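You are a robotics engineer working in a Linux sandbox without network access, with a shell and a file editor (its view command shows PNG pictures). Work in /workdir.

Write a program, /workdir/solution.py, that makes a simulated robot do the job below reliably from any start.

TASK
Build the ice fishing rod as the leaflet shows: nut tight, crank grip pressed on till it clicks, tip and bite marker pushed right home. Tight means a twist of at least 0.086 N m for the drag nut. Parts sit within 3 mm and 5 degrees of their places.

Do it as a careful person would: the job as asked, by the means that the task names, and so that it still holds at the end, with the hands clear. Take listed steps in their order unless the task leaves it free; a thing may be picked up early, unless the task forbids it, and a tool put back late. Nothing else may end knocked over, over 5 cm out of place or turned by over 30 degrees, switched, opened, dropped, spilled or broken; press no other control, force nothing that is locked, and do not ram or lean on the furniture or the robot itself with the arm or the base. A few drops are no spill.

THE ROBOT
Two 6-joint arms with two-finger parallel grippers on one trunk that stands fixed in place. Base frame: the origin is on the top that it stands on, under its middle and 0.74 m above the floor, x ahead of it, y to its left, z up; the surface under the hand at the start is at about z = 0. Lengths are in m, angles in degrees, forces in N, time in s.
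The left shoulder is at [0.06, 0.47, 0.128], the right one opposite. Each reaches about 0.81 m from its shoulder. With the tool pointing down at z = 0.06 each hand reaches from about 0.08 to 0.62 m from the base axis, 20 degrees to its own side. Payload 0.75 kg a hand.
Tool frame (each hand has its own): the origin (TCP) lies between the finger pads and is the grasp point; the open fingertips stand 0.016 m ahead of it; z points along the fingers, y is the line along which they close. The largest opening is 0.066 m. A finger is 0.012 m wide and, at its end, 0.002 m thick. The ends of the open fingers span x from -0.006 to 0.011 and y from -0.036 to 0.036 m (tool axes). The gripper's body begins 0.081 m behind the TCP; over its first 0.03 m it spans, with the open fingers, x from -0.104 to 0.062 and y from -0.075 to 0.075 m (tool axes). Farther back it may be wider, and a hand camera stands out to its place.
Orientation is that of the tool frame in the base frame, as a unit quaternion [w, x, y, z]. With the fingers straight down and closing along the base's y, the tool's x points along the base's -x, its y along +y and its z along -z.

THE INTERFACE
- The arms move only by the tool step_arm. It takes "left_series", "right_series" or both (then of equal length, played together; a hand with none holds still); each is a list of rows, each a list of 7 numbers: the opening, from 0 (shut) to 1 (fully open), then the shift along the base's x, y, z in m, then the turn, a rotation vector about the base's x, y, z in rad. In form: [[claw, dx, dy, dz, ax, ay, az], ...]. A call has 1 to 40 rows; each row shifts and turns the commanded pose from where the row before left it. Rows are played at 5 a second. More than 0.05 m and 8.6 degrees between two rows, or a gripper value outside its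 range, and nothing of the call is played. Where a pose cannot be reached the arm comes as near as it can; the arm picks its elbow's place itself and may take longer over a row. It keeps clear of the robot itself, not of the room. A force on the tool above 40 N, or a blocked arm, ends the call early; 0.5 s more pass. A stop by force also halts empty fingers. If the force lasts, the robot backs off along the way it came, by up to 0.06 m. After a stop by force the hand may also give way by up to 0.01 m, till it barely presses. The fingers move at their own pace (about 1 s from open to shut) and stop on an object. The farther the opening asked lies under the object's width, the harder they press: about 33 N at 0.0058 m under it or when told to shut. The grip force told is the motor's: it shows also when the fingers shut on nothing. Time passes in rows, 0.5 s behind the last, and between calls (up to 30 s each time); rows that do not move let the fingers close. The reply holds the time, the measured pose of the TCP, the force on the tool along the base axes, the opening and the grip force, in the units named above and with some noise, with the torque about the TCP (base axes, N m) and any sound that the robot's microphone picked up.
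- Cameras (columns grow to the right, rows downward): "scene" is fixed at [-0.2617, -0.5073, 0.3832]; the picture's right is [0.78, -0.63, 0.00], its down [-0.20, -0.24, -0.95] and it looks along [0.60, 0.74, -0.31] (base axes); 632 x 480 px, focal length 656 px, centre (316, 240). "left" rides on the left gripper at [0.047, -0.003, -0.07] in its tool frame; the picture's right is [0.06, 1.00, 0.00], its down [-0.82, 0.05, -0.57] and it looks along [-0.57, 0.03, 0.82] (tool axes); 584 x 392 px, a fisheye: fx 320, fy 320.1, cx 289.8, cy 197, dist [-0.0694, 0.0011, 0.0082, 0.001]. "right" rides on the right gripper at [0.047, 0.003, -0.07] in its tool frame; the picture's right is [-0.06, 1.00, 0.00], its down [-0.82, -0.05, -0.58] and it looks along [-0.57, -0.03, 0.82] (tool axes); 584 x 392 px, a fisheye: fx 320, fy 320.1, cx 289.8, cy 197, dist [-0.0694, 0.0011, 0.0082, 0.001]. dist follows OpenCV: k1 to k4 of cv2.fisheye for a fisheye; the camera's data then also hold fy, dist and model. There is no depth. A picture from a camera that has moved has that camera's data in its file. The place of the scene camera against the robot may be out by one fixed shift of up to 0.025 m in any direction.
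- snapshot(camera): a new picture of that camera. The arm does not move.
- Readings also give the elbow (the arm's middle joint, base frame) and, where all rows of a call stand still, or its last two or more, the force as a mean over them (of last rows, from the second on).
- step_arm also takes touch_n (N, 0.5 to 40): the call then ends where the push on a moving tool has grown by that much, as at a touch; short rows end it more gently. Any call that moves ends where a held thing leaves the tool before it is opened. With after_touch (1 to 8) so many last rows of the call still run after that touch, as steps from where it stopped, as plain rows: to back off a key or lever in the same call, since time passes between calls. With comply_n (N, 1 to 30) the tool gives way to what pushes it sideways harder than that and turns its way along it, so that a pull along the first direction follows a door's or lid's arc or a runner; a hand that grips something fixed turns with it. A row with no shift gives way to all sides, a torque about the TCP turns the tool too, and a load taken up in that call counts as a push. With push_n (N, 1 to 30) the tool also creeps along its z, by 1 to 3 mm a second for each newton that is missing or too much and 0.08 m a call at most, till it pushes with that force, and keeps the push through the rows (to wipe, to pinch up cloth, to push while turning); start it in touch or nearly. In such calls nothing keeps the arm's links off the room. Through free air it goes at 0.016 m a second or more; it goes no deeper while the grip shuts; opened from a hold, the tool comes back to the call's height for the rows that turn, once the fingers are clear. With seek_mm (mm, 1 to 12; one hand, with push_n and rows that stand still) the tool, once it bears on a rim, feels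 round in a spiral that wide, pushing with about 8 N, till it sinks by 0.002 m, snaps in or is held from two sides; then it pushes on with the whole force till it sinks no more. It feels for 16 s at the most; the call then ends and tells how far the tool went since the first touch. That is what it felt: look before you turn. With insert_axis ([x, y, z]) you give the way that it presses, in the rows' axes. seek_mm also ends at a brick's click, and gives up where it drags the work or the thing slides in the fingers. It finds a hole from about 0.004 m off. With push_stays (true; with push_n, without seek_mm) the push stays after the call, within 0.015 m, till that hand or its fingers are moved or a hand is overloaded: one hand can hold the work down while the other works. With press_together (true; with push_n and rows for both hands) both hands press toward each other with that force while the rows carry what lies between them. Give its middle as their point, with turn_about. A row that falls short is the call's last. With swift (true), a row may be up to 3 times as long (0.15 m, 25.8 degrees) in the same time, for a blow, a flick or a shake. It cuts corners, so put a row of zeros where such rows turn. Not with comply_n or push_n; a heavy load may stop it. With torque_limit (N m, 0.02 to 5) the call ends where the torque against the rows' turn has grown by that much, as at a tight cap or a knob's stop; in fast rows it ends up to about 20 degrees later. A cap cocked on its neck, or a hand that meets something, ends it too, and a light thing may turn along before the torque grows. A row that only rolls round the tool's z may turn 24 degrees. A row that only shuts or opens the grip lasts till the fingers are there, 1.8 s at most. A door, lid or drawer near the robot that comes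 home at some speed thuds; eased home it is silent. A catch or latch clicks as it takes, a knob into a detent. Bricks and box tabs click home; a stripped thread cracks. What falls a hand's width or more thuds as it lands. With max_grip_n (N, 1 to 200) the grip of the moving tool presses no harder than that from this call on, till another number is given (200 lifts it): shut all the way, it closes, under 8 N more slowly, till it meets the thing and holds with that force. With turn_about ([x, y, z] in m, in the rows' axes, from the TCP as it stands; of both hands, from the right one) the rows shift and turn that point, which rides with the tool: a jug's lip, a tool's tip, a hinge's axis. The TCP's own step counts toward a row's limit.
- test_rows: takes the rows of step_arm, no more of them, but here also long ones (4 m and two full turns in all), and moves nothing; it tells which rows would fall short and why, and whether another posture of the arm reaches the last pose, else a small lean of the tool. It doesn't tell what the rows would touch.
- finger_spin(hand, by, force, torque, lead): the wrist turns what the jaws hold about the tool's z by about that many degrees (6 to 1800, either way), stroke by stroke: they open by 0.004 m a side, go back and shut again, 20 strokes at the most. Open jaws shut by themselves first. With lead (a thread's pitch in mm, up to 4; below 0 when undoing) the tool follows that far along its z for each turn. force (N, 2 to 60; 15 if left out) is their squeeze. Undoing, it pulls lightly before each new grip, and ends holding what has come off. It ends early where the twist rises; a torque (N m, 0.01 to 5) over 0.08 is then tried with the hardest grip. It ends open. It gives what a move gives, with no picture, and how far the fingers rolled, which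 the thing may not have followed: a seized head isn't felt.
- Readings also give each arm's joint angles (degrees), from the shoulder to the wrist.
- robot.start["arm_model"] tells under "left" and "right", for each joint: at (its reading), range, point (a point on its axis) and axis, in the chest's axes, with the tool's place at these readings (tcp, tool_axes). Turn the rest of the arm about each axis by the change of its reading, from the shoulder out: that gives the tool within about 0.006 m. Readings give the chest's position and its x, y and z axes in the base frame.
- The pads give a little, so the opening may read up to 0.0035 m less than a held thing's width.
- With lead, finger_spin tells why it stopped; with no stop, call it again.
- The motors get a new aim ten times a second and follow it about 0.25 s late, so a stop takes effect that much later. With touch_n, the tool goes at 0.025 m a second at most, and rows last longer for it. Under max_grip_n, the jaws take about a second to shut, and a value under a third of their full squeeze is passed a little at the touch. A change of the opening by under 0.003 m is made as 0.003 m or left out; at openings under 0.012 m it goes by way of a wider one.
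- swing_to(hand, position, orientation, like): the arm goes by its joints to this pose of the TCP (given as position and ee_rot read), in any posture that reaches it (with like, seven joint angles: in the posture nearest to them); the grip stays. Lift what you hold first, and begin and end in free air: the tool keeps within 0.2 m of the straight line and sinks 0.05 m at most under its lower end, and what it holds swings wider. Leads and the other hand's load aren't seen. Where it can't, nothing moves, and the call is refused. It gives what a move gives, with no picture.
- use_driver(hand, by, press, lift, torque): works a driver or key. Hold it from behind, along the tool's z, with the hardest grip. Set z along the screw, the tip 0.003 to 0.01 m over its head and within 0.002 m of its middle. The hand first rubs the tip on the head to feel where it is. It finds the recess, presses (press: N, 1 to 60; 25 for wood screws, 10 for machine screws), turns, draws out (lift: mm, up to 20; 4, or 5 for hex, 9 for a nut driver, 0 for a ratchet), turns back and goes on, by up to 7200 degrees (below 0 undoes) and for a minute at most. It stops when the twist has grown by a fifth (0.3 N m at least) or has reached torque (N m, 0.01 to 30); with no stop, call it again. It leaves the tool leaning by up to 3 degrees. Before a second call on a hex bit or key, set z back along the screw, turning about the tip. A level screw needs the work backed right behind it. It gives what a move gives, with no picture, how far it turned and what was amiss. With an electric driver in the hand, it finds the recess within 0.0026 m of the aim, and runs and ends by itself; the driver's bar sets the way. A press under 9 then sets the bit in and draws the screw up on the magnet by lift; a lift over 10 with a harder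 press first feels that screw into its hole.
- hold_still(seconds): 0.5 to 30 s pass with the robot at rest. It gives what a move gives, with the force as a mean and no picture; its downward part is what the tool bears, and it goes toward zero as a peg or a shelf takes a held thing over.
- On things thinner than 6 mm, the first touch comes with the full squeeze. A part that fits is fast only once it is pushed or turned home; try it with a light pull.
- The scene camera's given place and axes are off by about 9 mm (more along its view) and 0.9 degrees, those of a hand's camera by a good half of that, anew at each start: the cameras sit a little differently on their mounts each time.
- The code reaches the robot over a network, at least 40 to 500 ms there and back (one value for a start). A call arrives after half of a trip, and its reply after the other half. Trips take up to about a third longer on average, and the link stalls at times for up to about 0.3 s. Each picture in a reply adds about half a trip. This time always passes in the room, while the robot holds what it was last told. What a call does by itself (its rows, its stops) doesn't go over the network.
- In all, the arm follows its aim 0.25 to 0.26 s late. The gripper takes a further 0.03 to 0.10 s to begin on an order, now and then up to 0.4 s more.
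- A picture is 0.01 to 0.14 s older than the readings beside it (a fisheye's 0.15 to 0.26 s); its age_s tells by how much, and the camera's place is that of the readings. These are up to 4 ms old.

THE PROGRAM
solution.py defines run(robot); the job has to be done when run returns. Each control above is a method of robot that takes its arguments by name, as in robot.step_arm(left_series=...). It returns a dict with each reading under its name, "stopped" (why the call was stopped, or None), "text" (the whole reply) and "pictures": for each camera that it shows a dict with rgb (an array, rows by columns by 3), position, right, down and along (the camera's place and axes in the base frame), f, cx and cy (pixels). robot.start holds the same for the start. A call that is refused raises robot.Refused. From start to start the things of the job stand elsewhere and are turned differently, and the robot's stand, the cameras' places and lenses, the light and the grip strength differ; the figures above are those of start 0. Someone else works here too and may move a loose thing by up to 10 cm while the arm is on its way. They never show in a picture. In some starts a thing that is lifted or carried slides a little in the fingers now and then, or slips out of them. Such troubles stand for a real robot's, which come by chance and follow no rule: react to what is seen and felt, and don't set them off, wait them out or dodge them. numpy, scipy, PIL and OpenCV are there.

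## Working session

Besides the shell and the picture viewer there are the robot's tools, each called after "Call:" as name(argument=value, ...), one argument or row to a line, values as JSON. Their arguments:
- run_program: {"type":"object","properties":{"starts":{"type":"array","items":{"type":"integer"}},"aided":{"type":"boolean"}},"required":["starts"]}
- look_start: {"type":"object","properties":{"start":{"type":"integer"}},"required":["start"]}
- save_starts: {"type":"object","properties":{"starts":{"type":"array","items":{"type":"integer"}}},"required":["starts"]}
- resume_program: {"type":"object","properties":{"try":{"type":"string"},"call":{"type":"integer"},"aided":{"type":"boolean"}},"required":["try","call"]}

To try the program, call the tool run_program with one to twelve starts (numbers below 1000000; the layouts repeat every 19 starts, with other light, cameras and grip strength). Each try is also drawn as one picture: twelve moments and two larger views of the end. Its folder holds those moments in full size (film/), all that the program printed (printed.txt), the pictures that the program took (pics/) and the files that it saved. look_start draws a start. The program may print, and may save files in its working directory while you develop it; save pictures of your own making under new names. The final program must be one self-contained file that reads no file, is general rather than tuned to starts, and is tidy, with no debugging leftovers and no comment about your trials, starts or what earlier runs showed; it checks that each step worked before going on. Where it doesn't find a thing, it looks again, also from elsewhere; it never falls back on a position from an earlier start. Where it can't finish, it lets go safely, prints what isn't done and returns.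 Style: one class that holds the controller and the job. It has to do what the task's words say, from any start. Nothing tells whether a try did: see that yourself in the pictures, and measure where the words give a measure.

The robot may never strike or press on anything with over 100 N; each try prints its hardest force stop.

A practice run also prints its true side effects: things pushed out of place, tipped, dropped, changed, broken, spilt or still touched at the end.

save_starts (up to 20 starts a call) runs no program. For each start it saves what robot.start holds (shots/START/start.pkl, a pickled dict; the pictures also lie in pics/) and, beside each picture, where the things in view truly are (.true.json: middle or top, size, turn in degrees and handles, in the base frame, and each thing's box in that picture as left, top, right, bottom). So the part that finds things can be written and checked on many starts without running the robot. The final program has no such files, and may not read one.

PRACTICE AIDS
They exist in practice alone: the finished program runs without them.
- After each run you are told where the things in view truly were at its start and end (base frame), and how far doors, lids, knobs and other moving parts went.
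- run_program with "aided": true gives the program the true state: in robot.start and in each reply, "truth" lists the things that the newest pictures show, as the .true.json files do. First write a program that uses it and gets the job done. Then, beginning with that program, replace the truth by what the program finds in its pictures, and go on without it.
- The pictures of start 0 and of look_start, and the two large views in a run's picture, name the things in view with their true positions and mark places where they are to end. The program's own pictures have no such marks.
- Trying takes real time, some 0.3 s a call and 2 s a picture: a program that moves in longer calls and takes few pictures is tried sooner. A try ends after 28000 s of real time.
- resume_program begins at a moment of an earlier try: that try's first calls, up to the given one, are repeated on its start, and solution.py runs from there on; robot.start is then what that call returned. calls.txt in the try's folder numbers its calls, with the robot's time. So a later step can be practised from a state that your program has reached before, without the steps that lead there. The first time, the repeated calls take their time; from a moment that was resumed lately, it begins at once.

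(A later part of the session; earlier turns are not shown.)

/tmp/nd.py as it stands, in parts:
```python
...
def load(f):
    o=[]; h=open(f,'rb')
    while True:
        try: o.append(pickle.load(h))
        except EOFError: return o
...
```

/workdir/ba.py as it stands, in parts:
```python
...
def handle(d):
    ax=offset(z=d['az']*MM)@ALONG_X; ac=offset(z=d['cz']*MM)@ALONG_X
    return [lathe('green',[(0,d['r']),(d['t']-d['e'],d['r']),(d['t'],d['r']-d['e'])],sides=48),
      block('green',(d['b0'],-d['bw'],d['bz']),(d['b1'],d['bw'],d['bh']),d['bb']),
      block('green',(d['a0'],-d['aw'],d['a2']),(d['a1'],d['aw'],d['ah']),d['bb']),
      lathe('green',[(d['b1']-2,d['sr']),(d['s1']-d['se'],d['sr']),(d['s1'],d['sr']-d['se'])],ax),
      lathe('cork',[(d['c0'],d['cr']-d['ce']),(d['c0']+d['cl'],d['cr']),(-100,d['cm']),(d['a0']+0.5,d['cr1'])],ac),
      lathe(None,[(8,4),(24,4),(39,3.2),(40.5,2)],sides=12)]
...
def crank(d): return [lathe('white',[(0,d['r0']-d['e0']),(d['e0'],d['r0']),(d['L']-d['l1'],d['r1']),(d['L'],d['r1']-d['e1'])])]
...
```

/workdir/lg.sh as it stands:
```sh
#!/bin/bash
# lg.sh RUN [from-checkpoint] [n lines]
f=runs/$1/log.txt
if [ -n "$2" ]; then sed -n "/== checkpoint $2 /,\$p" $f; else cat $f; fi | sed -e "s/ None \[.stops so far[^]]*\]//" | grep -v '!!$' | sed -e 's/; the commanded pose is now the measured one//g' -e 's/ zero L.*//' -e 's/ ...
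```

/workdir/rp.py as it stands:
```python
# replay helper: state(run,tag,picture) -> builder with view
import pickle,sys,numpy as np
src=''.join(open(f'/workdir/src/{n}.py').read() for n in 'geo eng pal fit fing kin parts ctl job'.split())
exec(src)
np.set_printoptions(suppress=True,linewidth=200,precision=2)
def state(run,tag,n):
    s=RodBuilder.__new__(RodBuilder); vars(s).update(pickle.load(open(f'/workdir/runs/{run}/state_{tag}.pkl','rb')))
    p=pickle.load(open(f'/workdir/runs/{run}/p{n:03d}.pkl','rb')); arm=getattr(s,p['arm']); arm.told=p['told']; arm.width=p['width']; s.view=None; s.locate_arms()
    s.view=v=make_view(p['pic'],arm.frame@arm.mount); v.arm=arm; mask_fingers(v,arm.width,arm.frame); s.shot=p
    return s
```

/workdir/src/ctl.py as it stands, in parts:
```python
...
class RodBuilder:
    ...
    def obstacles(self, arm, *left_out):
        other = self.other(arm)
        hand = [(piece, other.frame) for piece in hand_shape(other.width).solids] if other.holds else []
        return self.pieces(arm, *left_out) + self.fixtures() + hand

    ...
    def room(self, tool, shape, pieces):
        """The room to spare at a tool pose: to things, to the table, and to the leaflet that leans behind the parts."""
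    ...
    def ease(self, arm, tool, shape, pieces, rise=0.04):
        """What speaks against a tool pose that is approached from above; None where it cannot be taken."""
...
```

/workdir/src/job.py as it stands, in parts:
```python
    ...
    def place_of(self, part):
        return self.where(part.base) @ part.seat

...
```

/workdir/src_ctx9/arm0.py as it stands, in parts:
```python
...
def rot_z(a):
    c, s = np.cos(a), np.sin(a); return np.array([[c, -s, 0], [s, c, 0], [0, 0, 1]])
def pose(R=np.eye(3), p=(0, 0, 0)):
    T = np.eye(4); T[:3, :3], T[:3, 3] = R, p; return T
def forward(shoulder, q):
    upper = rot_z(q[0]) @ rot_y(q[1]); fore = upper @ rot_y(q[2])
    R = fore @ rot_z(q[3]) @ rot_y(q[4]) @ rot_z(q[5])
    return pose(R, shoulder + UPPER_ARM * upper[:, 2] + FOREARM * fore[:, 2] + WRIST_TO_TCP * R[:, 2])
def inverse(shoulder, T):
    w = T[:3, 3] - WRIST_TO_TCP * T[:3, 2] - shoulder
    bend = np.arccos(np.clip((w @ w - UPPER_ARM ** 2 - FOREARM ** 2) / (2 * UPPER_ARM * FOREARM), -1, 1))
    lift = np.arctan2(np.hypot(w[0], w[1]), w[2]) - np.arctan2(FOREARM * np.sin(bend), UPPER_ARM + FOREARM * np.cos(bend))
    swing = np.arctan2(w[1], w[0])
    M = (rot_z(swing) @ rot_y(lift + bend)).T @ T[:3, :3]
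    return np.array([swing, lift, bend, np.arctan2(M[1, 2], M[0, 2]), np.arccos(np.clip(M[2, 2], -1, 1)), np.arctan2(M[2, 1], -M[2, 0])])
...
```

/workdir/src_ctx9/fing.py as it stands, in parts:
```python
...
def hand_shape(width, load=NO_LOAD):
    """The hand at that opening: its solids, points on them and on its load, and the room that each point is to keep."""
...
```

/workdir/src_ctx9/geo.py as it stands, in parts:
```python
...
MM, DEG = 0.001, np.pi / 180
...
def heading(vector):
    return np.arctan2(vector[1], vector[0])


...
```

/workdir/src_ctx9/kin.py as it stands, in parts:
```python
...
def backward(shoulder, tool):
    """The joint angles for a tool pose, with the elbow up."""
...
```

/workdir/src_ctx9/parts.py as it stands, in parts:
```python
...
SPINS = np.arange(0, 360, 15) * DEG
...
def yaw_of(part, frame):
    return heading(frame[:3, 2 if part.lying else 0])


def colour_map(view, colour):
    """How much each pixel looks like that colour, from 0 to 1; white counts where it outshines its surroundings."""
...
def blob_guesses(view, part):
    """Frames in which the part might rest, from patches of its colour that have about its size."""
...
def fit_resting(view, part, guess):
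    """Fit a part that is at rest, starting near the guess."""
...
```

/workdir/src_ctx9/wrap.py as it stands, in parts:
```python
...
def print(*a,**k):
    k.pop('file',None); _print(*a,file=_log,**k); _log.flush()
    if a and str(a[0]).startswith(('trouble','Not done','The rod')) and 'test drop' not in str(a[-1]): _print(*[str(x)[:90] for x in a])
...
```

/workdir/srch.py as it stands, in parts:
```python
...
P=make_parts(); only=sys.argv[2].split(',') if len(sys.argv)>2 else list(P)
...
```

Call:
run_program(
  starts=[62,59,107,122,65,66,67,68,69,70,71,72],
  aided=true,
)

```text
start 62: the program ran to its end; ended at 62 s after 47 calls; force stops 0; side effects: none; picture: runs/052_start62/film.png
truly, at the start (base frame, m): rod handle middle [0.173, 0.19, 0.02], turned -79.0 degrees; cork washer middle [0.356, 0.292, 0.02], turned -96.0 degrees; red line spool middle [0.184, -0.053, 0.012], turned 90.0 degrees; brass washer middle [0.35, 0.238, 0.019], turned -96.0 degrees; yellow rod tip middle [0.368, -0.066, 0.02], turned -100.0 degrees; bite marker middle [0.327, -0.047, 0.02], turned -100.0 degrees; drag nut middle [0.36, 0.337, 0.015], turned -96.0 degrees; crank grip middle [0.511, 0.334, 0.006], turned -168.0 degrees; tip rest middle [0.349, -0.047, 0.011], turned -100.0 degrees; leaflet middle [0.542, 0.049, 0.133], turned -83.0 degrees; parts board middle [0.357, 0.307, 0.012], turned -96.0 degrees; woolly hat middle [0.571, 0.548, 0.093], turned -75.0 degrees
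truly, at the end (base frame, m): rod handle middle [0.173, 0.19, 0.02], turned -79.0 degrees; cork washer middle [0.356, 0.292, 0.02], turned -96.0 degrees; red line spool middle [0.184, -0.053, 0.012], turned 90.0 degrees; brass washer middle [0.35, 0.238, 0.019], turned -96.0 degrees; yellow rod tip middle [0.368, -0.066, 0.02], turned -100.0 degrees; bite marker middle [0.327, -0.047, 0.02], turned -100.0 degrees; drag nut middle [0.36, 0.337, 0.015], turned -96.0 degrees; crank grip middle [0.511, 0.334, 0.006], turned -168.0 degrees; leaflet middle [0.542, 0.049, 0.133], turned -83.0 degrees; tip rest middle [0.349, -0.047, 0.011], turned -100.0 degrees; parts board middle [0.357, 0.307, 0.012], turned -96.0 degrees; woolly hat middle [0.571, 0.548, 0.093], turned -75.0 degrees
trouble: stopped in row 13 (right hand): the arm was blocked; the commanded pose is now the measure
trouble: the right hand cannot reach where it is to go
trouble: the right hand cannot reach where it is to go
trouble: the right hand cannot reach where it is to go
trouble: the right hand cannot reach where it is to go
trouble: the right hand cannot reach where it is to go
trouble: the right hand cannot reach where it is to go
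trouble: the right hand cannot reach where it is to go
trouble: the right hand cannot reach where it is to go
trouble: the right hand cannot reach where it is to go
trouble: the right hand cannot reach where it is to go
trouble: the right hand cannot reach where it is to go
trouble: the right hand cannot reach where it is to go
trouble: the right hand cannot reach where it is to go
trouble: the right hand cannot reach where it is to go
trouble: the right hand cannot reach where it is to go
trouble: the right hand cannot reach where it is to go
trouble: the right hand cannot reach where it is to go
trouble: the right hand cannot reach where it is to go
trouble: the right hand cannot reach where it is to go
trouble: the right hand cannot reach where it is to go
trouble: the right hand cannot reach where it is to go
trouble: the right hand cannot reach where it is to go
trouble: the right hand cannot reach where it is to go
Not done: handle, cork washer, spool, brass washer, drag nut, crank grip, tip, bite marker

start 59: the program ran to its end; ended at 851 s after 655 calls; force stops 0; side effects: none; picture: runs/052_start59/film.png
truly, at the start (base frame, m): rod handle middle [0.177, 0.248, 0.02], turned -58.0 degrees; cork washer middle [0.359, 0.381, 0.02], turned -91.0 degrees; red line spool middle [0.127, 0.008, 0.012], turned 159.0 degrees; brass washer middle [0.358, 0.326, 0.019], turned -91.0 degrees; yellow rod tip middle [0.338, -0.002, 0.02], turned -70.0 degrees; bite marker middle [0.293, -0.007, 0.02], turned -70.0 degrees; drag nut middle [0.388, 0.452, 0.015], turned 111.0 degrees; crank grip middle [0.311, 0.487, 0.006], turned 168.0 degrees; ice fishing lure middle [0.58, -0.4, 0.006], turned -88.0 degrees; parts board middle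 [0.359, 0.396, 0.012], turned -91.0 degrees; ice fishing lure middle [0.62, -0.32, 0.006], turned -101.0 degrees; leaflet middle [0.558, 0.168, 0.133], turned -99.0 degrees; cloudberry jar middle [0.63, -0.72, 0.053], turned -127.0 degrees; tip rest middle [0.312, 0.004, 0.011], turned -70.0 degrees; woolly hat middle [0.57, 0.648, 0.093], turned -75.0 degrees
truly, at the end (base frame, m): rod handle middle [0.205, 0.002, 0.02], turned -82.0 degrees; red line spool middle [0.21, -0.031, 0.023], turned -98.0 degrees; brass washer middle [0.21, -0.031, 0.026], turned 35.0 degrees; yellow rod tip middle [0.231, -0.183, 0.013], turned -82.0 degrees; bite marker middle [0.246, -0.293, 0.011], turned -82.0 degrees; drag nut middle [0.21, -0.031, 0.034], turned 164.0 degrees; crank grip middle [0.207, -0.054, 0.038], turned -57.0 degrees; parts board middle [0.358, 0.397, 0.012], turned -92.0 degrees; ice fishing lure middle [0.58, -0.4, 0.006], turned -88.0 degrees; leaflet middle [0.558, 0.168, 0.133], turned -99.0 degrees; woolly hat middle [0.57, 0.648, 0.093], turned -75.0 degrees; ice fishing lure middle [0.62, -0.32, 0.006], turned -101.0 degrees
The rod is built.

start 107: the program ran to its end; ended at 913 s after 623 calls; force stops 0; side effects: none; picture: runs/052_start107/film.png
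truly, at the start (base frame, m): rod handle middle [0.105, 0.172, 0.02], turned 128.0 degrees; cork washer middle [0.357, 0.269, 0.02], turned -86.0 degrees; red line spool middle [0.262, -0.114, 0.012], turned -97.0 degrees; brass washer middle [0.361, 0.214, 0.019], turned -86.0 degrees; yellow rod tip middle [0.339, 0.034, 0.02], turned -103.0 degrees; bite marker middle [0.298, 0.055, 0.02], turned -103.0 degrees; drag nut middle [0.434, 0.214, 0.007], turned 2.0 degrees; crank grip middle [0.475, 0.398, 0.006], turned -7.0 degrees; tip rest middle [0.32, 0.054, 0.011], turned -103.0 degrees; leaflet middle [0.577, 0.108, 0.133], turned -88.0 degrees; parts board middle [0.356, 0.284, 0.012], turned -86.0 degrees
truly, at the end (base frame, m): rod handle middle [0.201, 0.03, 0.02], turned -90.0 degrees; red line spool middle [0.201, -0.003, 0.023], turned -6.0 degrees; brass washer middle [0.201, -0.003, 0.026], turned -37.0 degrees; yellow rod tip middle [0.201, -0.156, 0.013], turned -90.0 degrees; bite marker middle [0.201, -0.267, 0.011], turned -90.0 degrees; drag nut middle [0.201, -0.003, 0.034], turned 95.0 degrees; crank grip middle [0.223, -0.006, 0.038], turned -1.0 degrees; parts board middle [0.356, 0.284, 0.012], turned -86.0 degrees; ice fishing lure middle [0.58, -0.45, 0.006], turned -88.0 degrees; woolly hat middle [0.57, 0.598, 0.093], turned -75.0 degrees; ice fishing lure middle [0.62, -0.37, 0.006], turned -101.0 degrees; tip rest middle [0.321, 0.054, 0.011], turned -104.0 degrees
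The rod is built.

start 122: the program ran to its end; ended at 947 s after 686 calls; force stops 0; side effects: none; picture: runs/052_start122/film.png
truly, at the start (base frame, m): rod handle middle [0.203, 0.219, 0.02], turned 6.0 degrees; cork washer middle [0.441, 0.273, 0.02], turned -67.0 degrees; red line spool middle [0.257, -0.094, 0.012], turned 74.0 degrees; brass washer middle [0.463, 0.222, 0.019], turned -67.0 degrees; yellow rod tip middle [0.442, 0.037, 0.02], turned -78.0 degrees; bite marker middle [0.396, 0.038, 0.02], turned -78.0 degrees; drag nut middle [0.262, 0.337, 0.007], turned 32.0 degrees; crank grip middle [0.339, 0.462, 0.006], turned 160.0 degrees; tip rest middle [0.417, 0.047, 0.011], turned -78.0 degrees; parts board middle [0.435, 0.286, 0.012], turned -67.0 degrees; leaflet middle [0.632, 0.199, 0.133], turned -89.0 degrees; woolly hat middle [0.621, 0.648, 0.093], turned -75.0 degrees
truly, at the end (base frame, m): rod handle middle [0.191, 0.028, 0.02], turned -91.0 degrees; red line spool middle [0.19, -0.005, 0.023], turned 175.0 degrees; brass washer middle [0.19, -0.005, 0.026], turned 15.0 degrees; yellow rod tip middle [0.189, -0.158, 0.013], turned -91.0 degrees; bite marker middle [0.188, -0.269, 0.011], turned -91.0 degrees; drag nut middle [0.191, -0.005, 0.034], turned 60.0 degrees; crank grip middle [0.168, -0.003, 0.038], turned -21.0 degrees; parts board middle [0.435, 0.286, 0.012], turned -67.0 degrees; ice fishing lure middle [0.63, -0.4, 0.006], turned -88.0 degrees
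The rod is built.

start 65: the program ran to its end; ended at 838 s after 656 calls; force stops 0; side effects: none; picture: runs/052_start65/film.png
truly, at the start (base frame, m): rod handle middle [0.203, 0.219, 0.02], turned 6.0 degrees; cork washer middle [0.441, 0.273, 0.02], turned -67.0 degrees; red line spool middle [0.257, -0.094, 0.012], turned 74.0 degrees; brass washer middle [0.463, 0.222, 0.019], turned -67.0 degrees; yellow rod tip middle [0.442, 0.037, 0.02], turned -78.0 degrees; bite marker middle [0.396, 0.039, 0.02], turned -78.0 degrees; drag nut middle [0.262, 0.337, 0.007], turned 32.0 degrees; crank grip middle [0.339, 0.462, 0.006], turned 160.0 degrees; ice fishing lure middle [0.63, -0.4, 0.006], turned -88.0 degrees; parts board middle [0.435, 0.286, 0.012], turned -67.0 degrees; ice fishing lure middle [0.67, -0.32, 0.006], turned -101.0 degrees; woolly hat middle [0.62, 0.648, 0.093], turned -75.0 degrees; cloudberry jar middle [0.68, -0.72, 0.053], turned -127.0 degrees; leaflet middle [0.632, 0.199, 0.133], turned -89.0 degrees
truly, at the end (base frame, m): rod handle middle [0.202, 0.05, 0.02], turned -89.0 degrees; red line spool middle [0.202, 0.017, 0.023], turned -151.0 degrees; brass washer middle [0.202, 0.017, 0.026], turned 57.0 degrees; yellow rod tip middle [0.205, -0.136, 0.013], turned -89.0 degrees; bite marker middle [0.207, -0.247, 0.011], turned -89.0 degrees; drag nut middle [0.202, 0.017, 0.034], turned 75.0 degrees; crank grip middle [0.182, 0.006, 0.038], turned -90.0 degrees; parts board middle [0.435, 0.286, 0.012], turned -67.0 degrees; ice fishing lure middle [0.63, -0.4, 0.006], turned -88.0 degrees
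The rod is built.

start 66: the program ran to its end; ended at 868 s after 653 calls; force stops 0; side effects: none; picture: runs/052_start66/film.png
truly, at the start (base frame, m): rod handle middle [0.187, 0.159, 0.02], turned 126.0 degrees; cork washer middle [0.401, 0.116, 0.02], turned -89.0 degrees; red line spool middle [0.15, -0.032, 0.012], turned 69.0 degrees; brass washer middle [0.402, 0.061, 0.019], turned -89.0 degrees; yellow rod tip middle [0.372, -0.097, 0.02], turned -64.0 degrees; bite marker middle [0.327, -0.107, 0.02], turned -64.0 degrees; drag nut middle [0.4, 0.161, 0.015], turned -89.0 degrees; crank grip middle [0.346, 0.33, 0.006], turned -179.0 degrees; tip rest middle [0.345, -0.094, 0.011], turned -64.0 degrees; parts board middle [0.401, 0.131, 0.012], turned -89.0 degrees; leaflet middle [0.57, 0.014, 0.133], turned -88.0 degrees
truly, at the end (base frame, m): rod handle middle [0.229, 0.052, 0.02], turned -89.0 degrees; red line spool middle [0.23, 0.02, 0.023], turned 174.0 degrees; brass washer middle [0.23, 0.02, 0.026], turned -143.0 degrees; yellow rod tip middle [0.234, -0.134, 0.013], turned -88.0 degrees; bite marker middle [0.237, -0.245, 0.011], turned -89.0 degrees; drag nut middle [0.23, 0.019, 0.034], turned 1.0 degrees; crank grip middle [0.207, 0.022, 0.038], turned 119.0 degrees; parts board middle [0.401, 0.131, 0.012], turned -89.0 degrees; tip rest middle [0.345, -0.094, 0.011], turned -64.0 degrees; woolly hat middle [0.621, 0.448, 0.093], turned -75.0 degrees
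The rod is built.

start 67: the program ran to its end; ended at 947 s after 773 calls; force stops 0; side effects: none; picture: runs/052_start67/film.png
truly, at the start (base frame, m): rod handle middle [0.126, -0.01, 0.02], turned -107.0 degrees; cork washer middle [0.36, 0.035, 0.02], turned -96.0 degrees; red line spool middle [0.107, -0.289, 0.012], turned 18.0 degrees; brass washer middle [0.354, -0.02, 0.019], turned -96.0 degrees; yellow rod tip middle [0.317, -0.21, 0.02], turned -93.0 degrees; bite marker middle [0.273, -0.196, 0.02], turned -93.0 degrees; drag nut middle [0.322, 0.252, 0.007], turned -96.0 degrees; crank grip middle [0.391, 0.271, 0.006], turned -98.0 degrees; parts board middle [0.361, 0.049, 0.012], turned -96.0 degrees; tip rest middle [0.295, -0.194, 0.011], turned -93.0 degrees; leaflet middle [0.555, -0.19, 0.133], turned -86.0 degrees; woolly hat middle [0.571, 0.398, 0.093], turned -75.0 degrees
truly, at the end (base frame, m): rod handle middle [0.205, 0.033, 0.02], turned -88.0 degrees; red line spool middle [0.206, 0.0, 0.023], turned -178.0 degrees; brass washer middle [0.206, 0.0, 0.026], turned -179.0 degrees; yellow rod tip middle [0.213, -0.153, 0.013], turned -87.0 degrees; bite marker middle [0.218, -0.264, 0.011], turned -88.0 degrees; drag nut middle [0.207, 0.0, 0.034], turned -150.0 degrees; crank grip middle [0.184, 0.0, 0.038], turned -132.0 degrees; tip rest middle [0.296, -0.194, 0.011], turned -93.0 degrees; woolly hat middle [0.571, 0.398, 0.093], turned -75.0 degrees; leaflet middle [0.555, -0.19, 0.133], turned -86.0 degrees
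The rod is built.

start 68: the program ran to its end; ended at 997 s after 668 calls; force stops 0; side effects: none; picture: runs/052_start68/film.png
truly, at the start (base frame, m): rod handle middle [0.26, 0.105, 0.02], turned -148.0 degrees; cork washer middle [0.372, 0.366, 0.02], turned -116.0 degrees; red line spool middle [0.31, -0.203, 0.012], turned -43.0 degrees; brass washer middle [0.348, 0.317, 0.019], turned -116.0 degrees; yellow rod tip middle [0.479, 0.014, 0.02], turned -83.0 degrees; bite marker middle [0.433, 0.02, 0.02], turned -83.0 degrees; drag nut middle [0.377, 0.225, 0.007], turned -179.0 degrees; crank grip middle [0.551, 0.406, 0.006], turned 12.0 degrees; tip rest middle [0.455, 0.026, 0.011], turned -83.0 degrees; parts board middle [0.379, 0.38, 0.012], turned -116.0 degrees; leaflet middle [0.636, 0.098, 0.133], turned -90.0 degrees
truly, at the end (base frame, m): rod handle middle [0.216, 0.029, 0.02], turned -88.0 degrees; red line spool middle [0.217, -0.004, 0.023], turned 176.0 degrees; brass washer middle [0.217, -0.003, 0.026], turned 31.0 degrees; yellow rod tip middle [0.224, -0.157, 0.013], turned -88.0 degrees; bite marker middle [0.228, -0.268, 0.011], turned -88.0 degrees; drag nut middle [0.217, -0.004, 0.034], turned 163.0 degrees; crank grip middle [0.194, -0.002, 0.038], turned -113.0 degrees; parts board middle [0.379, 0.38, 0.012], turned -116.0 degrees; woolly hat middle [0.621, 0.598, 0.093], turned -75.0 degrees
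The rod is built.

start 69: the program ran to its end; ended at 889 s after 633 calls; force stops 0; side effects: none; picture: runs/052_start69/film.png
truly, at the start (base frame, m): rod handle middle [0.105, 0.172, 0.02], turned 128.0 degrees; cork washer middle [0.357, 0.269, 0.02], turned -86.0 degrees; red line spool middle [0.262, -0.114, 0.012], turned -97.0 degrees; brass washer middle [0.361, 0.214, 0.019], turned -86.0 degrees; yellow rod tip middle [0.339, 0.034, 0.02], turned -103.0 degrees; bite marker middle [0.298, 0.055, 0.02], turned -103.0 degrees; drag nut middle [0.434, 0.214, 0.007], turned 2.0 degrees; crank grip middle [0.475, 0.398, 0.006], turned -7.0 degrees; tip rest middle [0.32, 0.054, 0.011], turned -103.0 degrees; parts board middle [0.356, 0.284, 0.012], turned -86.0 degrees; leaflet middle [0.577, 0.108, 0.133], turned -88.0 degrees; woolly hat middle [0.571, 0.598, 0.093], turned -75.0 degrees
truly, at the end (base frame, m): rod handle middle [0.204, 0.032, 0.02], turned -89.0 degrees; red line spool middle [0.204, -0.002, 0.023], turned 18.0 degrees; brass washer middle [0.204, -0.002, 0.026], turned 33.0 degrees; yellow rod tip middle [0.207, -0.155, 0.013], turned -89.0 degrees; bite marker middle [0.208, -0.266, 0.011], turned -90.0 degrees; drag nut middle [0.205, -0.001, 0.034], turned 94.0 degrees; crank grip middle [0.226, 0.005, 0.038], turned 59.0 degrees; parts board middle [0.356, 0.284, 0.012], turned -86.0 degrees; ice fishing lure middle [0.58, -0.45, 0.006], turned -88.0 degrees; woolly hat middle [0.571, 0.598, 0.093], turned -75.0 degrees; ice fishing lure middle [0.62, -0.37, 0.006], turned -101.0 degrees; tip rest middle [0.32, 0.054, 0.011], turned -103.0 degrees
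The rod is built.

start 70: the program ran to its end; ended at 1243 s after 803 calls; force stops 0; side effects: none; picture: runs/052_start70/film.png
truly, at the start (base frame, m): rod handle middle [0.137, -0.197, 0.02], turned 168.0 degrees; cork washer middle [0.322, 0.074, 0.02], turned -120.0 degrees; red line spool middle [0.333, -0.186, 0.012], turned 124.0 degrees; brass washer middle [0.294, 0.027, 0.019], turned -120.0 degrees; yellow rod tip middle [0.457, -0.16, 0.02], turned -93.0 degrees; bite marker middle [0.414, -0.147, 0.02], turned -93.0 degrees; drag nut middle [0.441, 0.135, 0.007], turned -59.0 degrees; crank grip middle [0.299, 0.279, 0.006], turned -84.0 degrees; parts board middle [0.33, 0.087, 0.012], turned -120.0 degrees; tip rest middle [0.436, -0.144, 0.011], turned -93.0 degrees; leaflet middle [0.628, -0.123, 0.133], turned -92.0 degrees; ice fishing lure middle [0.67, -0.52, 0.006], turned -101.0 degrees
truly, at the end (base frame, m): rod handle middle [0.235, 0.017, 0.025], turned -60.0 degrees; red line spool middle [0.251, -0.012, 0.029], turned -148.0 degrees; brass washer middle [0.25, -0.012, 0.032], turned -3.0 degrees; yellow rod tip middle [0.457, -0.16, 0.02], turned -93.0 degrees; bite marker middle [0.414, -0.147, 0.02], turned -93.0 degrees; drag nut middle [0.249, -0.012, 0.04], turned -31.0 degrees; crank grip middle [0.201, -0.061, 0.013], turned -19.0 degrees; tip rest middle [0.436, -0.144, 0.011], turned -93.0 degrees; woolly hat middle [0.621, 0.448, 0.093], turned -75.0 degrees; parts board middle [0.33, 0.088, 0.012], turned -120.0 degrees
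trouble: not found: handle
trouble: not found: handle
trouble: not found: handle
trouble: not found: handle
trouble: not found: handle
trouble: not found: handle
Not done: crank grip, tip, bite marker

start 71: the program ran to its end; ended at 935 s after 692 calls; force stops 0; side effects: none; picture: runs/052_start71/film.png
truly, at the start (base frame, m): rod handle middle [0.195, 0.165, 0.02], turned -77.0 degrees; cork washer middle [0.371, 0.215, 0.02], turned -87.0 degrees; red line spool middle [0.196, -0.147, 0.012], turned -74.0 degrees; brass washer middle [0.374, 0.16, 0.019], turned -87.0 degrees; yellow rod tip middle [0.445, -0.019, 0.02], turned -64.0 degrees; bite marker middle [0.4, -0.028, 0.02], turned -64.0 degrees; drag nut middle [0.442, 0.118, 0.007], turned 92.0 degrees; crank grip middle [0.437, 0.248, 0.006], turned 131.0 degrees; tip rest middle [0.418, -0.015, 0.011], turned -64.0 degrees; parts board middle [0.37, 0.23, 0.012], turned -87.0 degrees; leaflet middle [0.623, 0.023, 0.133], turned -87.0 degrees
truly, at the end (base frame, m): rod handle middle [0.214, 0.03, 0.02], turned -91.0 degrees; red line spool middle [0.213, -0.003, 0.023], turned 32.0 degrees; brass washer middle [0.213, -0.003, 0.026], turned -108.0 degrees; yellow rod tip middle [0.212, -0.156, 0.013], turned -91.0 degrees; bite marker middle [0.211, -0.267, 0.011], turned -90.0 degrees; drag nut middle [0.214, -0.003, 0.034], turned -173.0 degrees; crank grip middle [0.232, 0.009, 0.038], turned 42.0 degrees; parts board middle [0.37, 0.23, 0.012], turned -87.0 degrees
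trouble: stopped in row 6 (left hand): the held thing left the tool; the commanded pose is now the 
The rod is built.

start 72: the program ran to its end; ended at 996 s after 692 calls; force stops 0; side effects: none; picture: runs/052_start72/film.png
truly, at the start (base frame, m): rod handle middle [0.16, 0.128, 0.02], turned 101.0 degrees; cork washer middle [0.393, 0.293, 0.02], turned -94.0 degrees; red line spool middle [0.305, 0.159, 0.012], turned 83.0 degrees; brass washer middle [0.389, 0.238, 0.019], turned -94.0 degrees; yellow rod tip middle [0.485, -0.102, 0.02], turned -90.0 degrees; bite marker middle [0.441, -0.091, 0.02], turned -90.0 degrees; drag nut middle [0.435, 0.092, 0.007], turned -150.0 degrees; crank grip middle [0.346, 0.361, 0.006], turned 4.0 degrees; tip rest middle [0.463, -0.087, 0.011], turned -90.0 degrees; parts board middle [0.394, 0.308, 0.012], turned -94.0 degrees; leaflet middle [0.643, 0.05, 0.133], turned -91.0 degrees
truly, at the end (base frame, m): rod handle middle [0.215, 0.036, 0.02], turned -91.0 degrees; red line spool middle [0.214, 0.003, 0.023], turned 153.0 degrees; brass washer middle [0.214, 0.004, 0.026], turned 14.0 degrees; yellow rod tip middle [0.212, -0.15, 0.013], turned -91.0 degrees; bite marker middle [0.21, -0.261, 0.011], turned -90.0 degrees; drag nut middle [0.214, 0.003, 0.034], turned 20.0 degrees; crank grip middle [0.194, 0.013, 0.038], turned -87.0 degrees; parts board middle [0.394, 0.308, 0.012], turned -94.0 degrees; woolly hat middle [0.621, 0.548, 0.093], turned -75.0 degrees
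The rod is built.
```

```bash
cd /workdir && head -4 runs/052_start62/log.txt | cut -c1-400; head -2 runs/052_start107/log.txt | cut -c1-400;  head -3 runs/052_start{62,107,122}/calls.txt; python - <<'E'
import pickle,numpy as np
np.set_printoptions(suppress=True,precision=1,linewidth=200)
for s in (62,107,122):
  f=open(f'/workdir/runs/052_start{s}/moves.pkl','rb')
  for i in range(1):
    m=pickle.load(f); print(m['n'],m['arm'],m['before']*57.3,m['told']*57.3,m['ok'],m['rows'],m['w'])
E
./lg.sh 052_start70 nut 45 170
```

```text
  [2] step_arm !! stopped in row 13 (right hand): the arm was blocked; the commanded pose is now the measured one ['stops so far: 1', 'stopped in row 13 (right hand): the arm was blocked; the commanded pose is now the measured one']
trouble: stopped in row 13 (right hand): the arm was blocked; the commanded pose is now the measured one
== checkpoint r2 call 2 t 5.5 zero L [0. 0. 0. 0. 0. 0.] R [0. 0. 0. 0. 0. 0.]
  [3] hold_still !! None ['stops so far: 1']
  [5] p1 track cork ok 0.83/1.00 s1 err [-13.5   8.8  -0. ]
  [5] p1 search cork ok 0.83/1.00 s1 err [-13.5   8.8  -0. ]
==> runs/052_start62/calls.txt <==
1 1.7 s swing_to
2 5.5 s step_arm
3 7.1 s hold_still

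==> runs/052_start107/calls.txt <==
1 1.6 s swing_to
2 4.6 s step_arm
3 6.5 s step_arm

==> runs/052_start122/calls.txt <==
1 1.6 s swing_to
2 4.5 s step_arm
3 7.1 s step_arm
2 right [ 64.4  56.4   9.2   0.2 117.3  64.2] [ 47.6  52.4   9.    1.7 117.5  48.5] False 13 [-5.6 -5.  -6.1 -0.2  0.1 -0. ]
2 right [56.3 39.8 44.4  0.1 99.2 56.4] [ 12.7 -20.  102.1   1.6  97.1  12.5] True 11 [ 8.8  3.3  5.9 -0.  -0.3 -0.1]
2 right [64.2 40.1 43.9  0.1 99.3 64.5] [ 12.2 -20.  101.9   1.7  97.3  12.1] True 11 [ 8.8  2.1  5.9  0.  -0.4 -0.1]
== checkpoint nut call 415 t 638.0
 [420] p52 track handle ok 0.74/0.84 s1 err [-0.1 1.9 0. ] yaw -0.3
 [420] p52 track spool ok 0.99/1.00 s0 err [ 0.8 1.8 -0.1] on handle [-0. -0.3 10.9] axis [ 0.7 0.2 57.3] TRUE z [0.011, 0.035] tilt 0
 [424] p53 track crank ok 0.96/1.00 s0 err [-0.9 2. 1.7]
 [427] p54 track crank ok 0.91/1.00 s2 err [-0.9 2.1 1.7]
 [432] p55 track crank ok 0.87/1.00 s3 err [-0.8 2. 1.4]
 before grip crank [ 2.7 0.3 11.9]
 [435] jaws left 0 -> 11.5 force 33.0
 [438] p56 track crank ok 0.66/0.64 s2 err [-1.2 2.1 0.8] in hand [ 2.3 0. 12.2] axis [56.6 -0.7 8.8]
 [442] jaws left 20 -> 19.5 force 0.1
 [445] p57 track crank ok 0.93/1.00 s1 err [2.9 1.6 1.6]
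 [450] p58 track crank ok 0.90/1.00 s0 err [2. 1.8 0. ]
 [454] p59 track crank ok 0.73/1.00 s2 err [1.5 2. 0. ]
 [458] p60 track crank ok 0.69/1.00 s0 err [1.6 1.8 0.2]
 before grip crank [ 4.4 0.4 13. ]
 [462] jaws right 0 -> 11.8 force 33.2
 [465] p61 track crank ok 0.79/0.77 s0 err [ 1.8 0.9 -0.4] in hand [ 4.4 0.1 12.7] axis [ 39.7 -0.6 -41.4]
 [469] p62 track crank ok 0.75/0.77 s0 err [ 0.1 1.6 -0.1] in hand [ 4.3 0. 12.7] axis [ 39.4 -0.7 -41.6]
 [469] p62 track spool ok 0.79/0.20 s0 err [ 0.9 1.2 -0.1] on handle [ 0. -0.3 10.9] axis [ 0.8 0.3 57.3] TRUE z [0.011, 0.035] tilt 0
 [476] p63 track crank ok 0.73/0.77 s0 err [ 0.7 1.4 -0.2] in hand [ 4.3 0. 12.7] axis [ 39.3 -0.8 -41.7]
 [476] p63 track spool ok 0.63/0.16 s0 err [ 0.9 1.2 -0.1] on handle [ 0. -0.3 10.9] axis [ 0.8 0.3 57.3] TRUE z [0.011, 0.035] tilt 0
 feed crank grip left 0.8 at [ 0.6 -0.5 -7.6] [7.0, 12.0, 10.0]
 [487] jaws right 18 -> 17.2 force 32.8
 [492] step_arm !! None ['heard: thud, thud']
 [492] jaws right 66 -> 65.9 force 0.0
 [497] jaws left 66 -> 65.9 force 0.1
 [505] p68 track tip ok 0.89/0.30 s0 err [ 2.5 0.3 -0. ] yaw 0.1
 [508] p69 track marker ok 0.83/0.91 s0 err [ 1.7 1. -0. ] yaw -0.4
 [512] p70 track tip ok 0.58/1.00 s0 err [2.6 0.2 0. ] yaw 0.1
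 [512] p70 track marker ok 0.91/1.00 s0 err [ 1.8 1. -0. ] yaw -0.5
 [515] p71 track tip ok 0.95/0.91 s0 err [ 2.6 -0.1 0. ] yaw 0.1
 [515] p71 track marker ok 0.90/1.00 s0 err [ 1.7 0.8 -0. ] yaw -0.4
 [518] p72 track tip ok 0.98/0.75 s0 err [ 2.6 -0. 0. ] yaw -0.0
 [518] p72 track marker ok 0.95/1.00 s0 err [ 1.5 0.8 -0. ] yaw -0.3
 [521] p73 track tip ok 0.94/0.82 s0 err [ 2.7 -0. -0. ] yaw -0.0
 [521] p73 track marker ok 0.93/1.00 s0 err [ 1.6 0.9 -0. ] yaw -0.2
 [527] p75 track tip ok 0.84/0.21 s0 err [ 2.7 0.1 -0. ] yaw -0.1
 [543] p80 track tip ok 0.77/0.20 s0 err [ 2.6 0.3 -0. ] yaw -0.1
trouble: not found: handle
== checkpoint r543 call 543 t 842.2
 [550] p81 track tip ok 0.55/1.00 s0 err [ 2.7 0.2 -0. ] yaw -0.1
 [550] p81 track marker ok 0.76/1.00 s0 err [ 1.4 1.1 -0. ] yaw -0.1
 [553] p82 track tip ok 0.59/0.15 s0 err [ 2.5 0.2 -0. ] yaw -0.1
 [563] p85 track tip ok 0.75/0.80 s0 err [ 2.6 0.2 -0. ] yaw -0.0
 [563] p85 track marker ok 0.89/1.00 s0 err [ 1.5 1.1 -0. ] yaw -0.1
```

View /workdir/runs/052_start70/film.png

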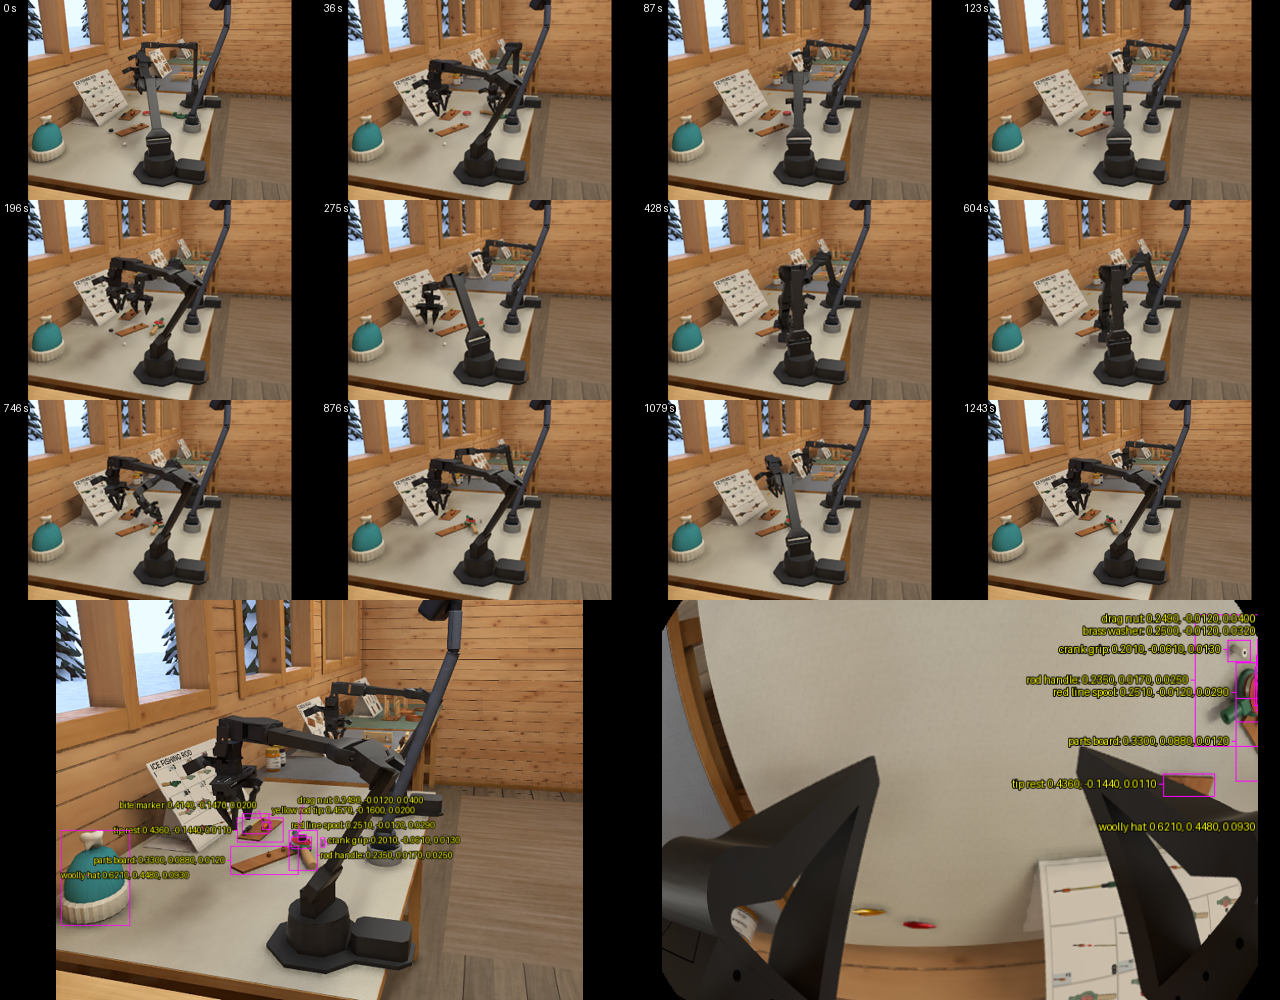

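```bash
cd /workdir && python - <<'E'
import sys; sys.path.insert(0,'/workdir')
from rp import *
ims=[]
for n in (62,63,64,65):
    p=pickle.load(open(f'/workdir/runs/052_start70/p{n:03d}.pkl','rb')); ims.append(p['pic']['rgb'][...,::-1]); print(n,p['call'],p['width'],p['tool'][:3,3],p['tool'][:3,2],{k:(t['centre'],t['tilt']) for k,t in p['truth'].items() if k in('rod handle','crank grip','drag nut')})
cv2.imwrite('/tmp/a.png',np.vstack([np.hstack(ims[:2]),np.hstack(ims[2:])]))
f=open('/workdir/runs/052_start70/moves.pkl','rb')
sh=np.array([.06,-.47,.128])
while True:
    m=pickle.load(f)
    if m['n']>494: break
    if m['n']>476: print(m['n'],m['arm'],forward(sh,m['told'])[:3,3]/MM,m['rows'],m['w'][:3],m['grip'])
E
```

```text
62 469 0.0118 [ 0.2  -0.01  0.08] [-0.69 -0.03 -0.72] {'rod handle': ([0.202, 0.023, 0.02], 0), 'drag nut': ([0.203, -0.01, 0.034], 0), 'crank grip': ([0.183, -0.01, 0.073], 2)}
63 476 0.0115 [ 0.19 -0.01  0.06] [-0.68 -0.03 -0.73] {'rod handle': ([0.202, 0.023, 0.02], 0), 'drag nut': ([0.203, -0.01, 0.034], 0), 'crank grip': ([0.18, -0.011, 0.052], 2)}
64 490 0.017 [ 0.21 -0.01  0.05] [-0.69 -0.04 -0.72] {'rod handle': ([0.215, 0.022, 0.03], 0), 'drag nut': ([0.216, -0.011, 0.044], 0), 'crank grip': ([0.194, -0.012, 0.049], 0)}
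65 494 0.0659 [ 0.21 -0.01  0.22] [-0.69 -0.04 -0.72] {'rod handle': ([0.235, 0.017, 0.025], 11), 'drag nut': ([0.249, -0.012, 0.04], 11), 'crank grip': ([0.201, -0.061, 0.013], 180)}
477 right [189.8 -13.   54.2] 1 [ -9.6 -15.    1.6] 0.0
478 right [189.8 -13.1  53.9] 1 [ -9.4 -15.4   1.3] 0.0
479 right [189.8 -13.1  53.9] 1 [ -9.9 -15.7   0.8] 0.0
480 right [189.8 -13.1  53.9] 1 [ -9.3 -15.3   0.5] 0.0
481 right [191.  -11.7  50.9] 1 [ -9.3 -15.7   2.1] 0.0
482 right [189.9 -11.8  49.3] 1 [12.4 20.1 -4.3] 0.0
483 right [189.9 -12.7  46.9] 1 [2.  3.4 4.6] 0.0
484 right [189.4 -12.8  44.9] 1 [ -8.7 -17.2   2.8] 0.0
485 right [189.5 -11.9  44.2] 1 [-10.3 -18.7   5.4] 0.0
486 right [189.4 -12.1  43.7] 1 [ 7. 12. 10.] 0.0
487 right [189.9 -13.3  41. ] 1 [-6.6 -9.9  5.2] 0.0175
488 right [203.5 -12.6  50.9] 3 [-10.5 -18.5  -1.5] 0.0175
491 right [205.9  -5.6 214.3] 7 [-11.2 -19.7  -6. ] 0.0175
492 right [205.1  -5.5 215.6] 1 [-5.2 -9.6 -2.5] 0.066
```

View /tmp/a.png

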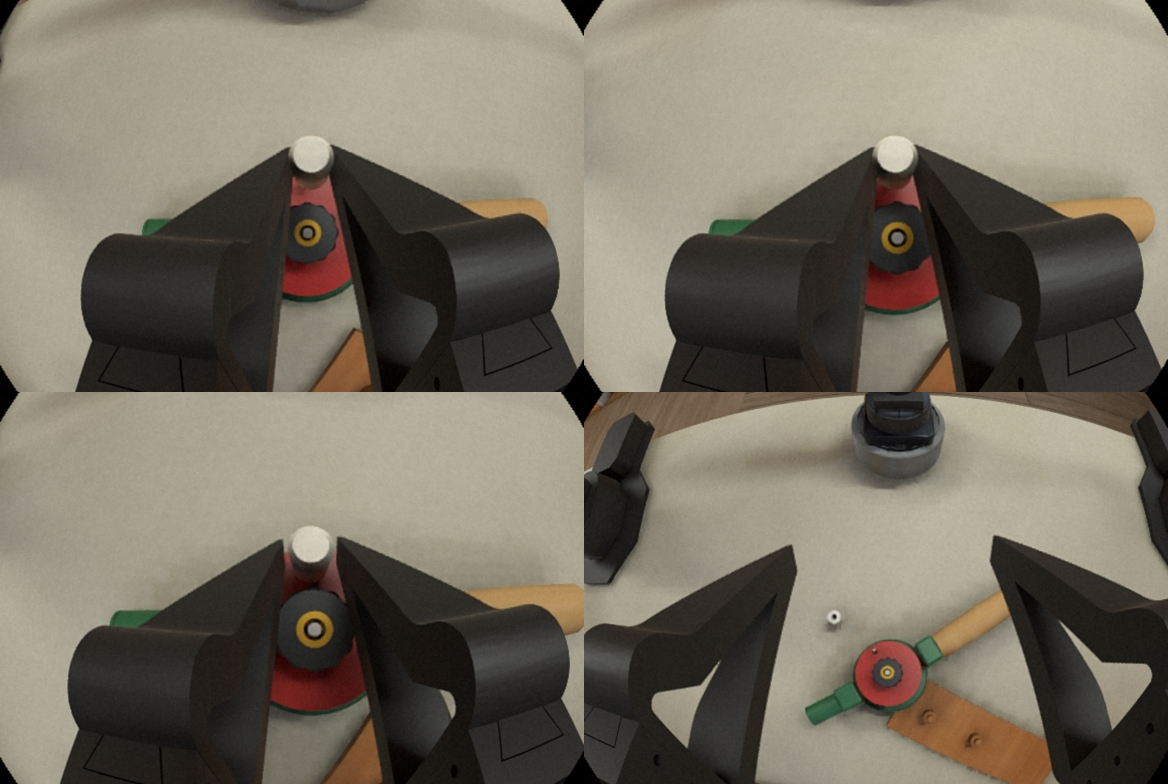

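```bash
cd /workdir && cat > /tmp/t70.py <<'E'
import sys; sys.path.insert(0,'/workdir')
from rp import *
s=state('052_start70','nut',63); p=s.shot; P=s.parts; crank=P['crank']; arm=s.right
s.handle.frame=p['frames']['handle']
for k in ('spool','nut','brass'): P[k].frame=inverse(s.handle.frame)@p['frames'][k]
crank.frame=inverse(p['tool'])@p['frames']['crank']; crank.carrier=arm; arm.holds=crank
pieces=s.obstacles(arm,crank)
for spin in SPINS:
    tool=s.place_of(crank)@pose(rot_z(spin))@inverse(crank.frame)
    e=s.ease(arm,tool,hand_shape(19*MM),pieces)
    print(round(heading(-tool[:3,2])/DEG),backward(arm.shoulder,tool)/DEG,e and round(e,2),[round(s.room(tool,hand_shape(w*MM),pieces)/MM,1) for w in (19,12,0)])
s=state('052_start70','r543',65); h=s.handle
mask=((colour_map(s.view,'green')>0.45)*s.view.free).astype(np.uint8)
print(cv2.connectedComponentsWithStats(cv2.morphologyEx(mask, cv2.MORPH_CLOSE, np.ones((3, 3))))[2])
for g in blob_guesses(s.view,h):
    f=fit_resting(s.view,h,g); print(g[:3,3],yaw_of(h,g)/DEG,f.score,f.merit)
E
python /tmp/t70.py
```

```text
3 [59.95 57.53 52.52 35.69 96.07 52.44] 1.86 [np.float64(-0.2), np.float64(-2.0), np.float64(-2.4)]
18 [ 62.54  65.07  37.84  30.69 108.4   46.17] 9.57 [np.float64(-2.4), np.float64(-2.4), np.float64(-2.4)]
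33 [ 65.57  74.28  19.62  25.85 121.79  39.29] None [np.float64(-3.3), np.float64(-3.3), np.float64(-2.3)]
48 [ 68.9   84.12   0.    20.32 135.24  30.39] None [np.float64(-4.4), np.float64(-4.3), np.float64(-2.3)]
63 [ 72.41  84.17   0.     9.53 138.03  14.19] None [np.float64(-4.7), np.float64(-4.3), np.float64(-1.2)]
78 [ 75.99  84.15   0.    -2.29 138.64  -2.92] None [np.float64(-4.7), np.float64(-2.6), np.float64(2.2)]
93 [ 79.56  84.08   0.   -13.79 136.99 -19.74] None [np.float64(-2.4), np.float64(0.7), np.float64(3.5)]
109 [ 83.    83.94   0.   -23.77 133.29 -35.23] None [np.float64(-0.4), np.float64(1.1), np.float64(6.4)]
124 [ 86.21  69.51  28.74 -27.26 115.23 -40.63] None [np.float64(-0.9), np.float64(0.3), np.float64(2.2)]
139 [ 89.05  61.3   44.77 -32.21 102.5  -47.37] None [np.float64(-22.2), np.float64(-22.2), np.float64(-22.2)]
154 [ 91.37  54.05  58.7  -37.29  90.17 -53.34] None [np.float64(-41.4), np.float64(-41.4), np.float64(-41.4)]
169 [ 92.95  47.31  71.42 -42.76  77.83 -58.67] None [np.float64(-64.2), np.float64(-64.2), np.float64(-64.2)]
-176 [ 93.54  41.02  83.06 -48.92  65.33 -63.54] None [np.float64(-59.0), np.float64(-59.0), np.float64(-59.0)]
-160 [ 92.82  35.25  93.46 -56.07  52.54 -68.12] None [np.float64(-43.2), np.float64(-43.2), np.float64(-43.2)]
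-146 [ 90.46  30.22 102.28 -64.52  39.32 -72.47] None [np.float64(-23.1), np.float64(-23.1), np.float64(-23.1)]
-131 [ 86.26  26.27 109.   -74.68  25.5  -76.42] 2.94 [np.float64(-0.5), np.float64(0.3), np.float64(0.3)]
-116 [ 80.37  23.86 113.04 -88.8   11.09 -77.6 ] None [np.float64(-1.0), np.float64(0.1), np.float64(5.6)]
-101 [ 73.56  23.36 113.94 108.5    4.09  69.14] None [np.float64(-0.6), np.float64(0.9), np.float64(6.3)]
-86 [ 67.05  24.87 111.57  82.24  18.57  79.64] 7.05 [np.float64(-1.7), np.float64(1.4), np.float64(6.8)]
-71 [ 61.89  28.13 106.23  70.71  32.65  76.34] 15.5 [np.float64(-4.8), np.float64(-1.9), np.float64(3.5)]
-56 [58.55 32.67 98.49 61.38 46.09 72.13] 15.25 [np.float64(-4.7), np.float64(-4.7), np.float64(-0.6)]
-42 [56.99 38.1  88.89 53.52 58.99 67.7 ] 15.04 [np.float64(-4.6), np.float64(-4.6), np.float64(-2.6)]
-27 [56.92 44.12 77.89 46.81 71.53 63.03] 12.26 [np.float64(-3.7), np.float64(-3.8), np.float64(-2.5)]
-12 [58.   50.61 65.75 40.97 83.85 58.  ] 8.57 [np.float64(-2.5), np.float64(-2.5), np.float64(-2.5)]
[[     0      0    584    392 227097]
 [   331    245     27     30    483]
 [   340    278      3      5     12]
 [   222    290     58     42   1159]
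 [   296    297     43     23    176]
 [   292    314      1      1      1]]
```

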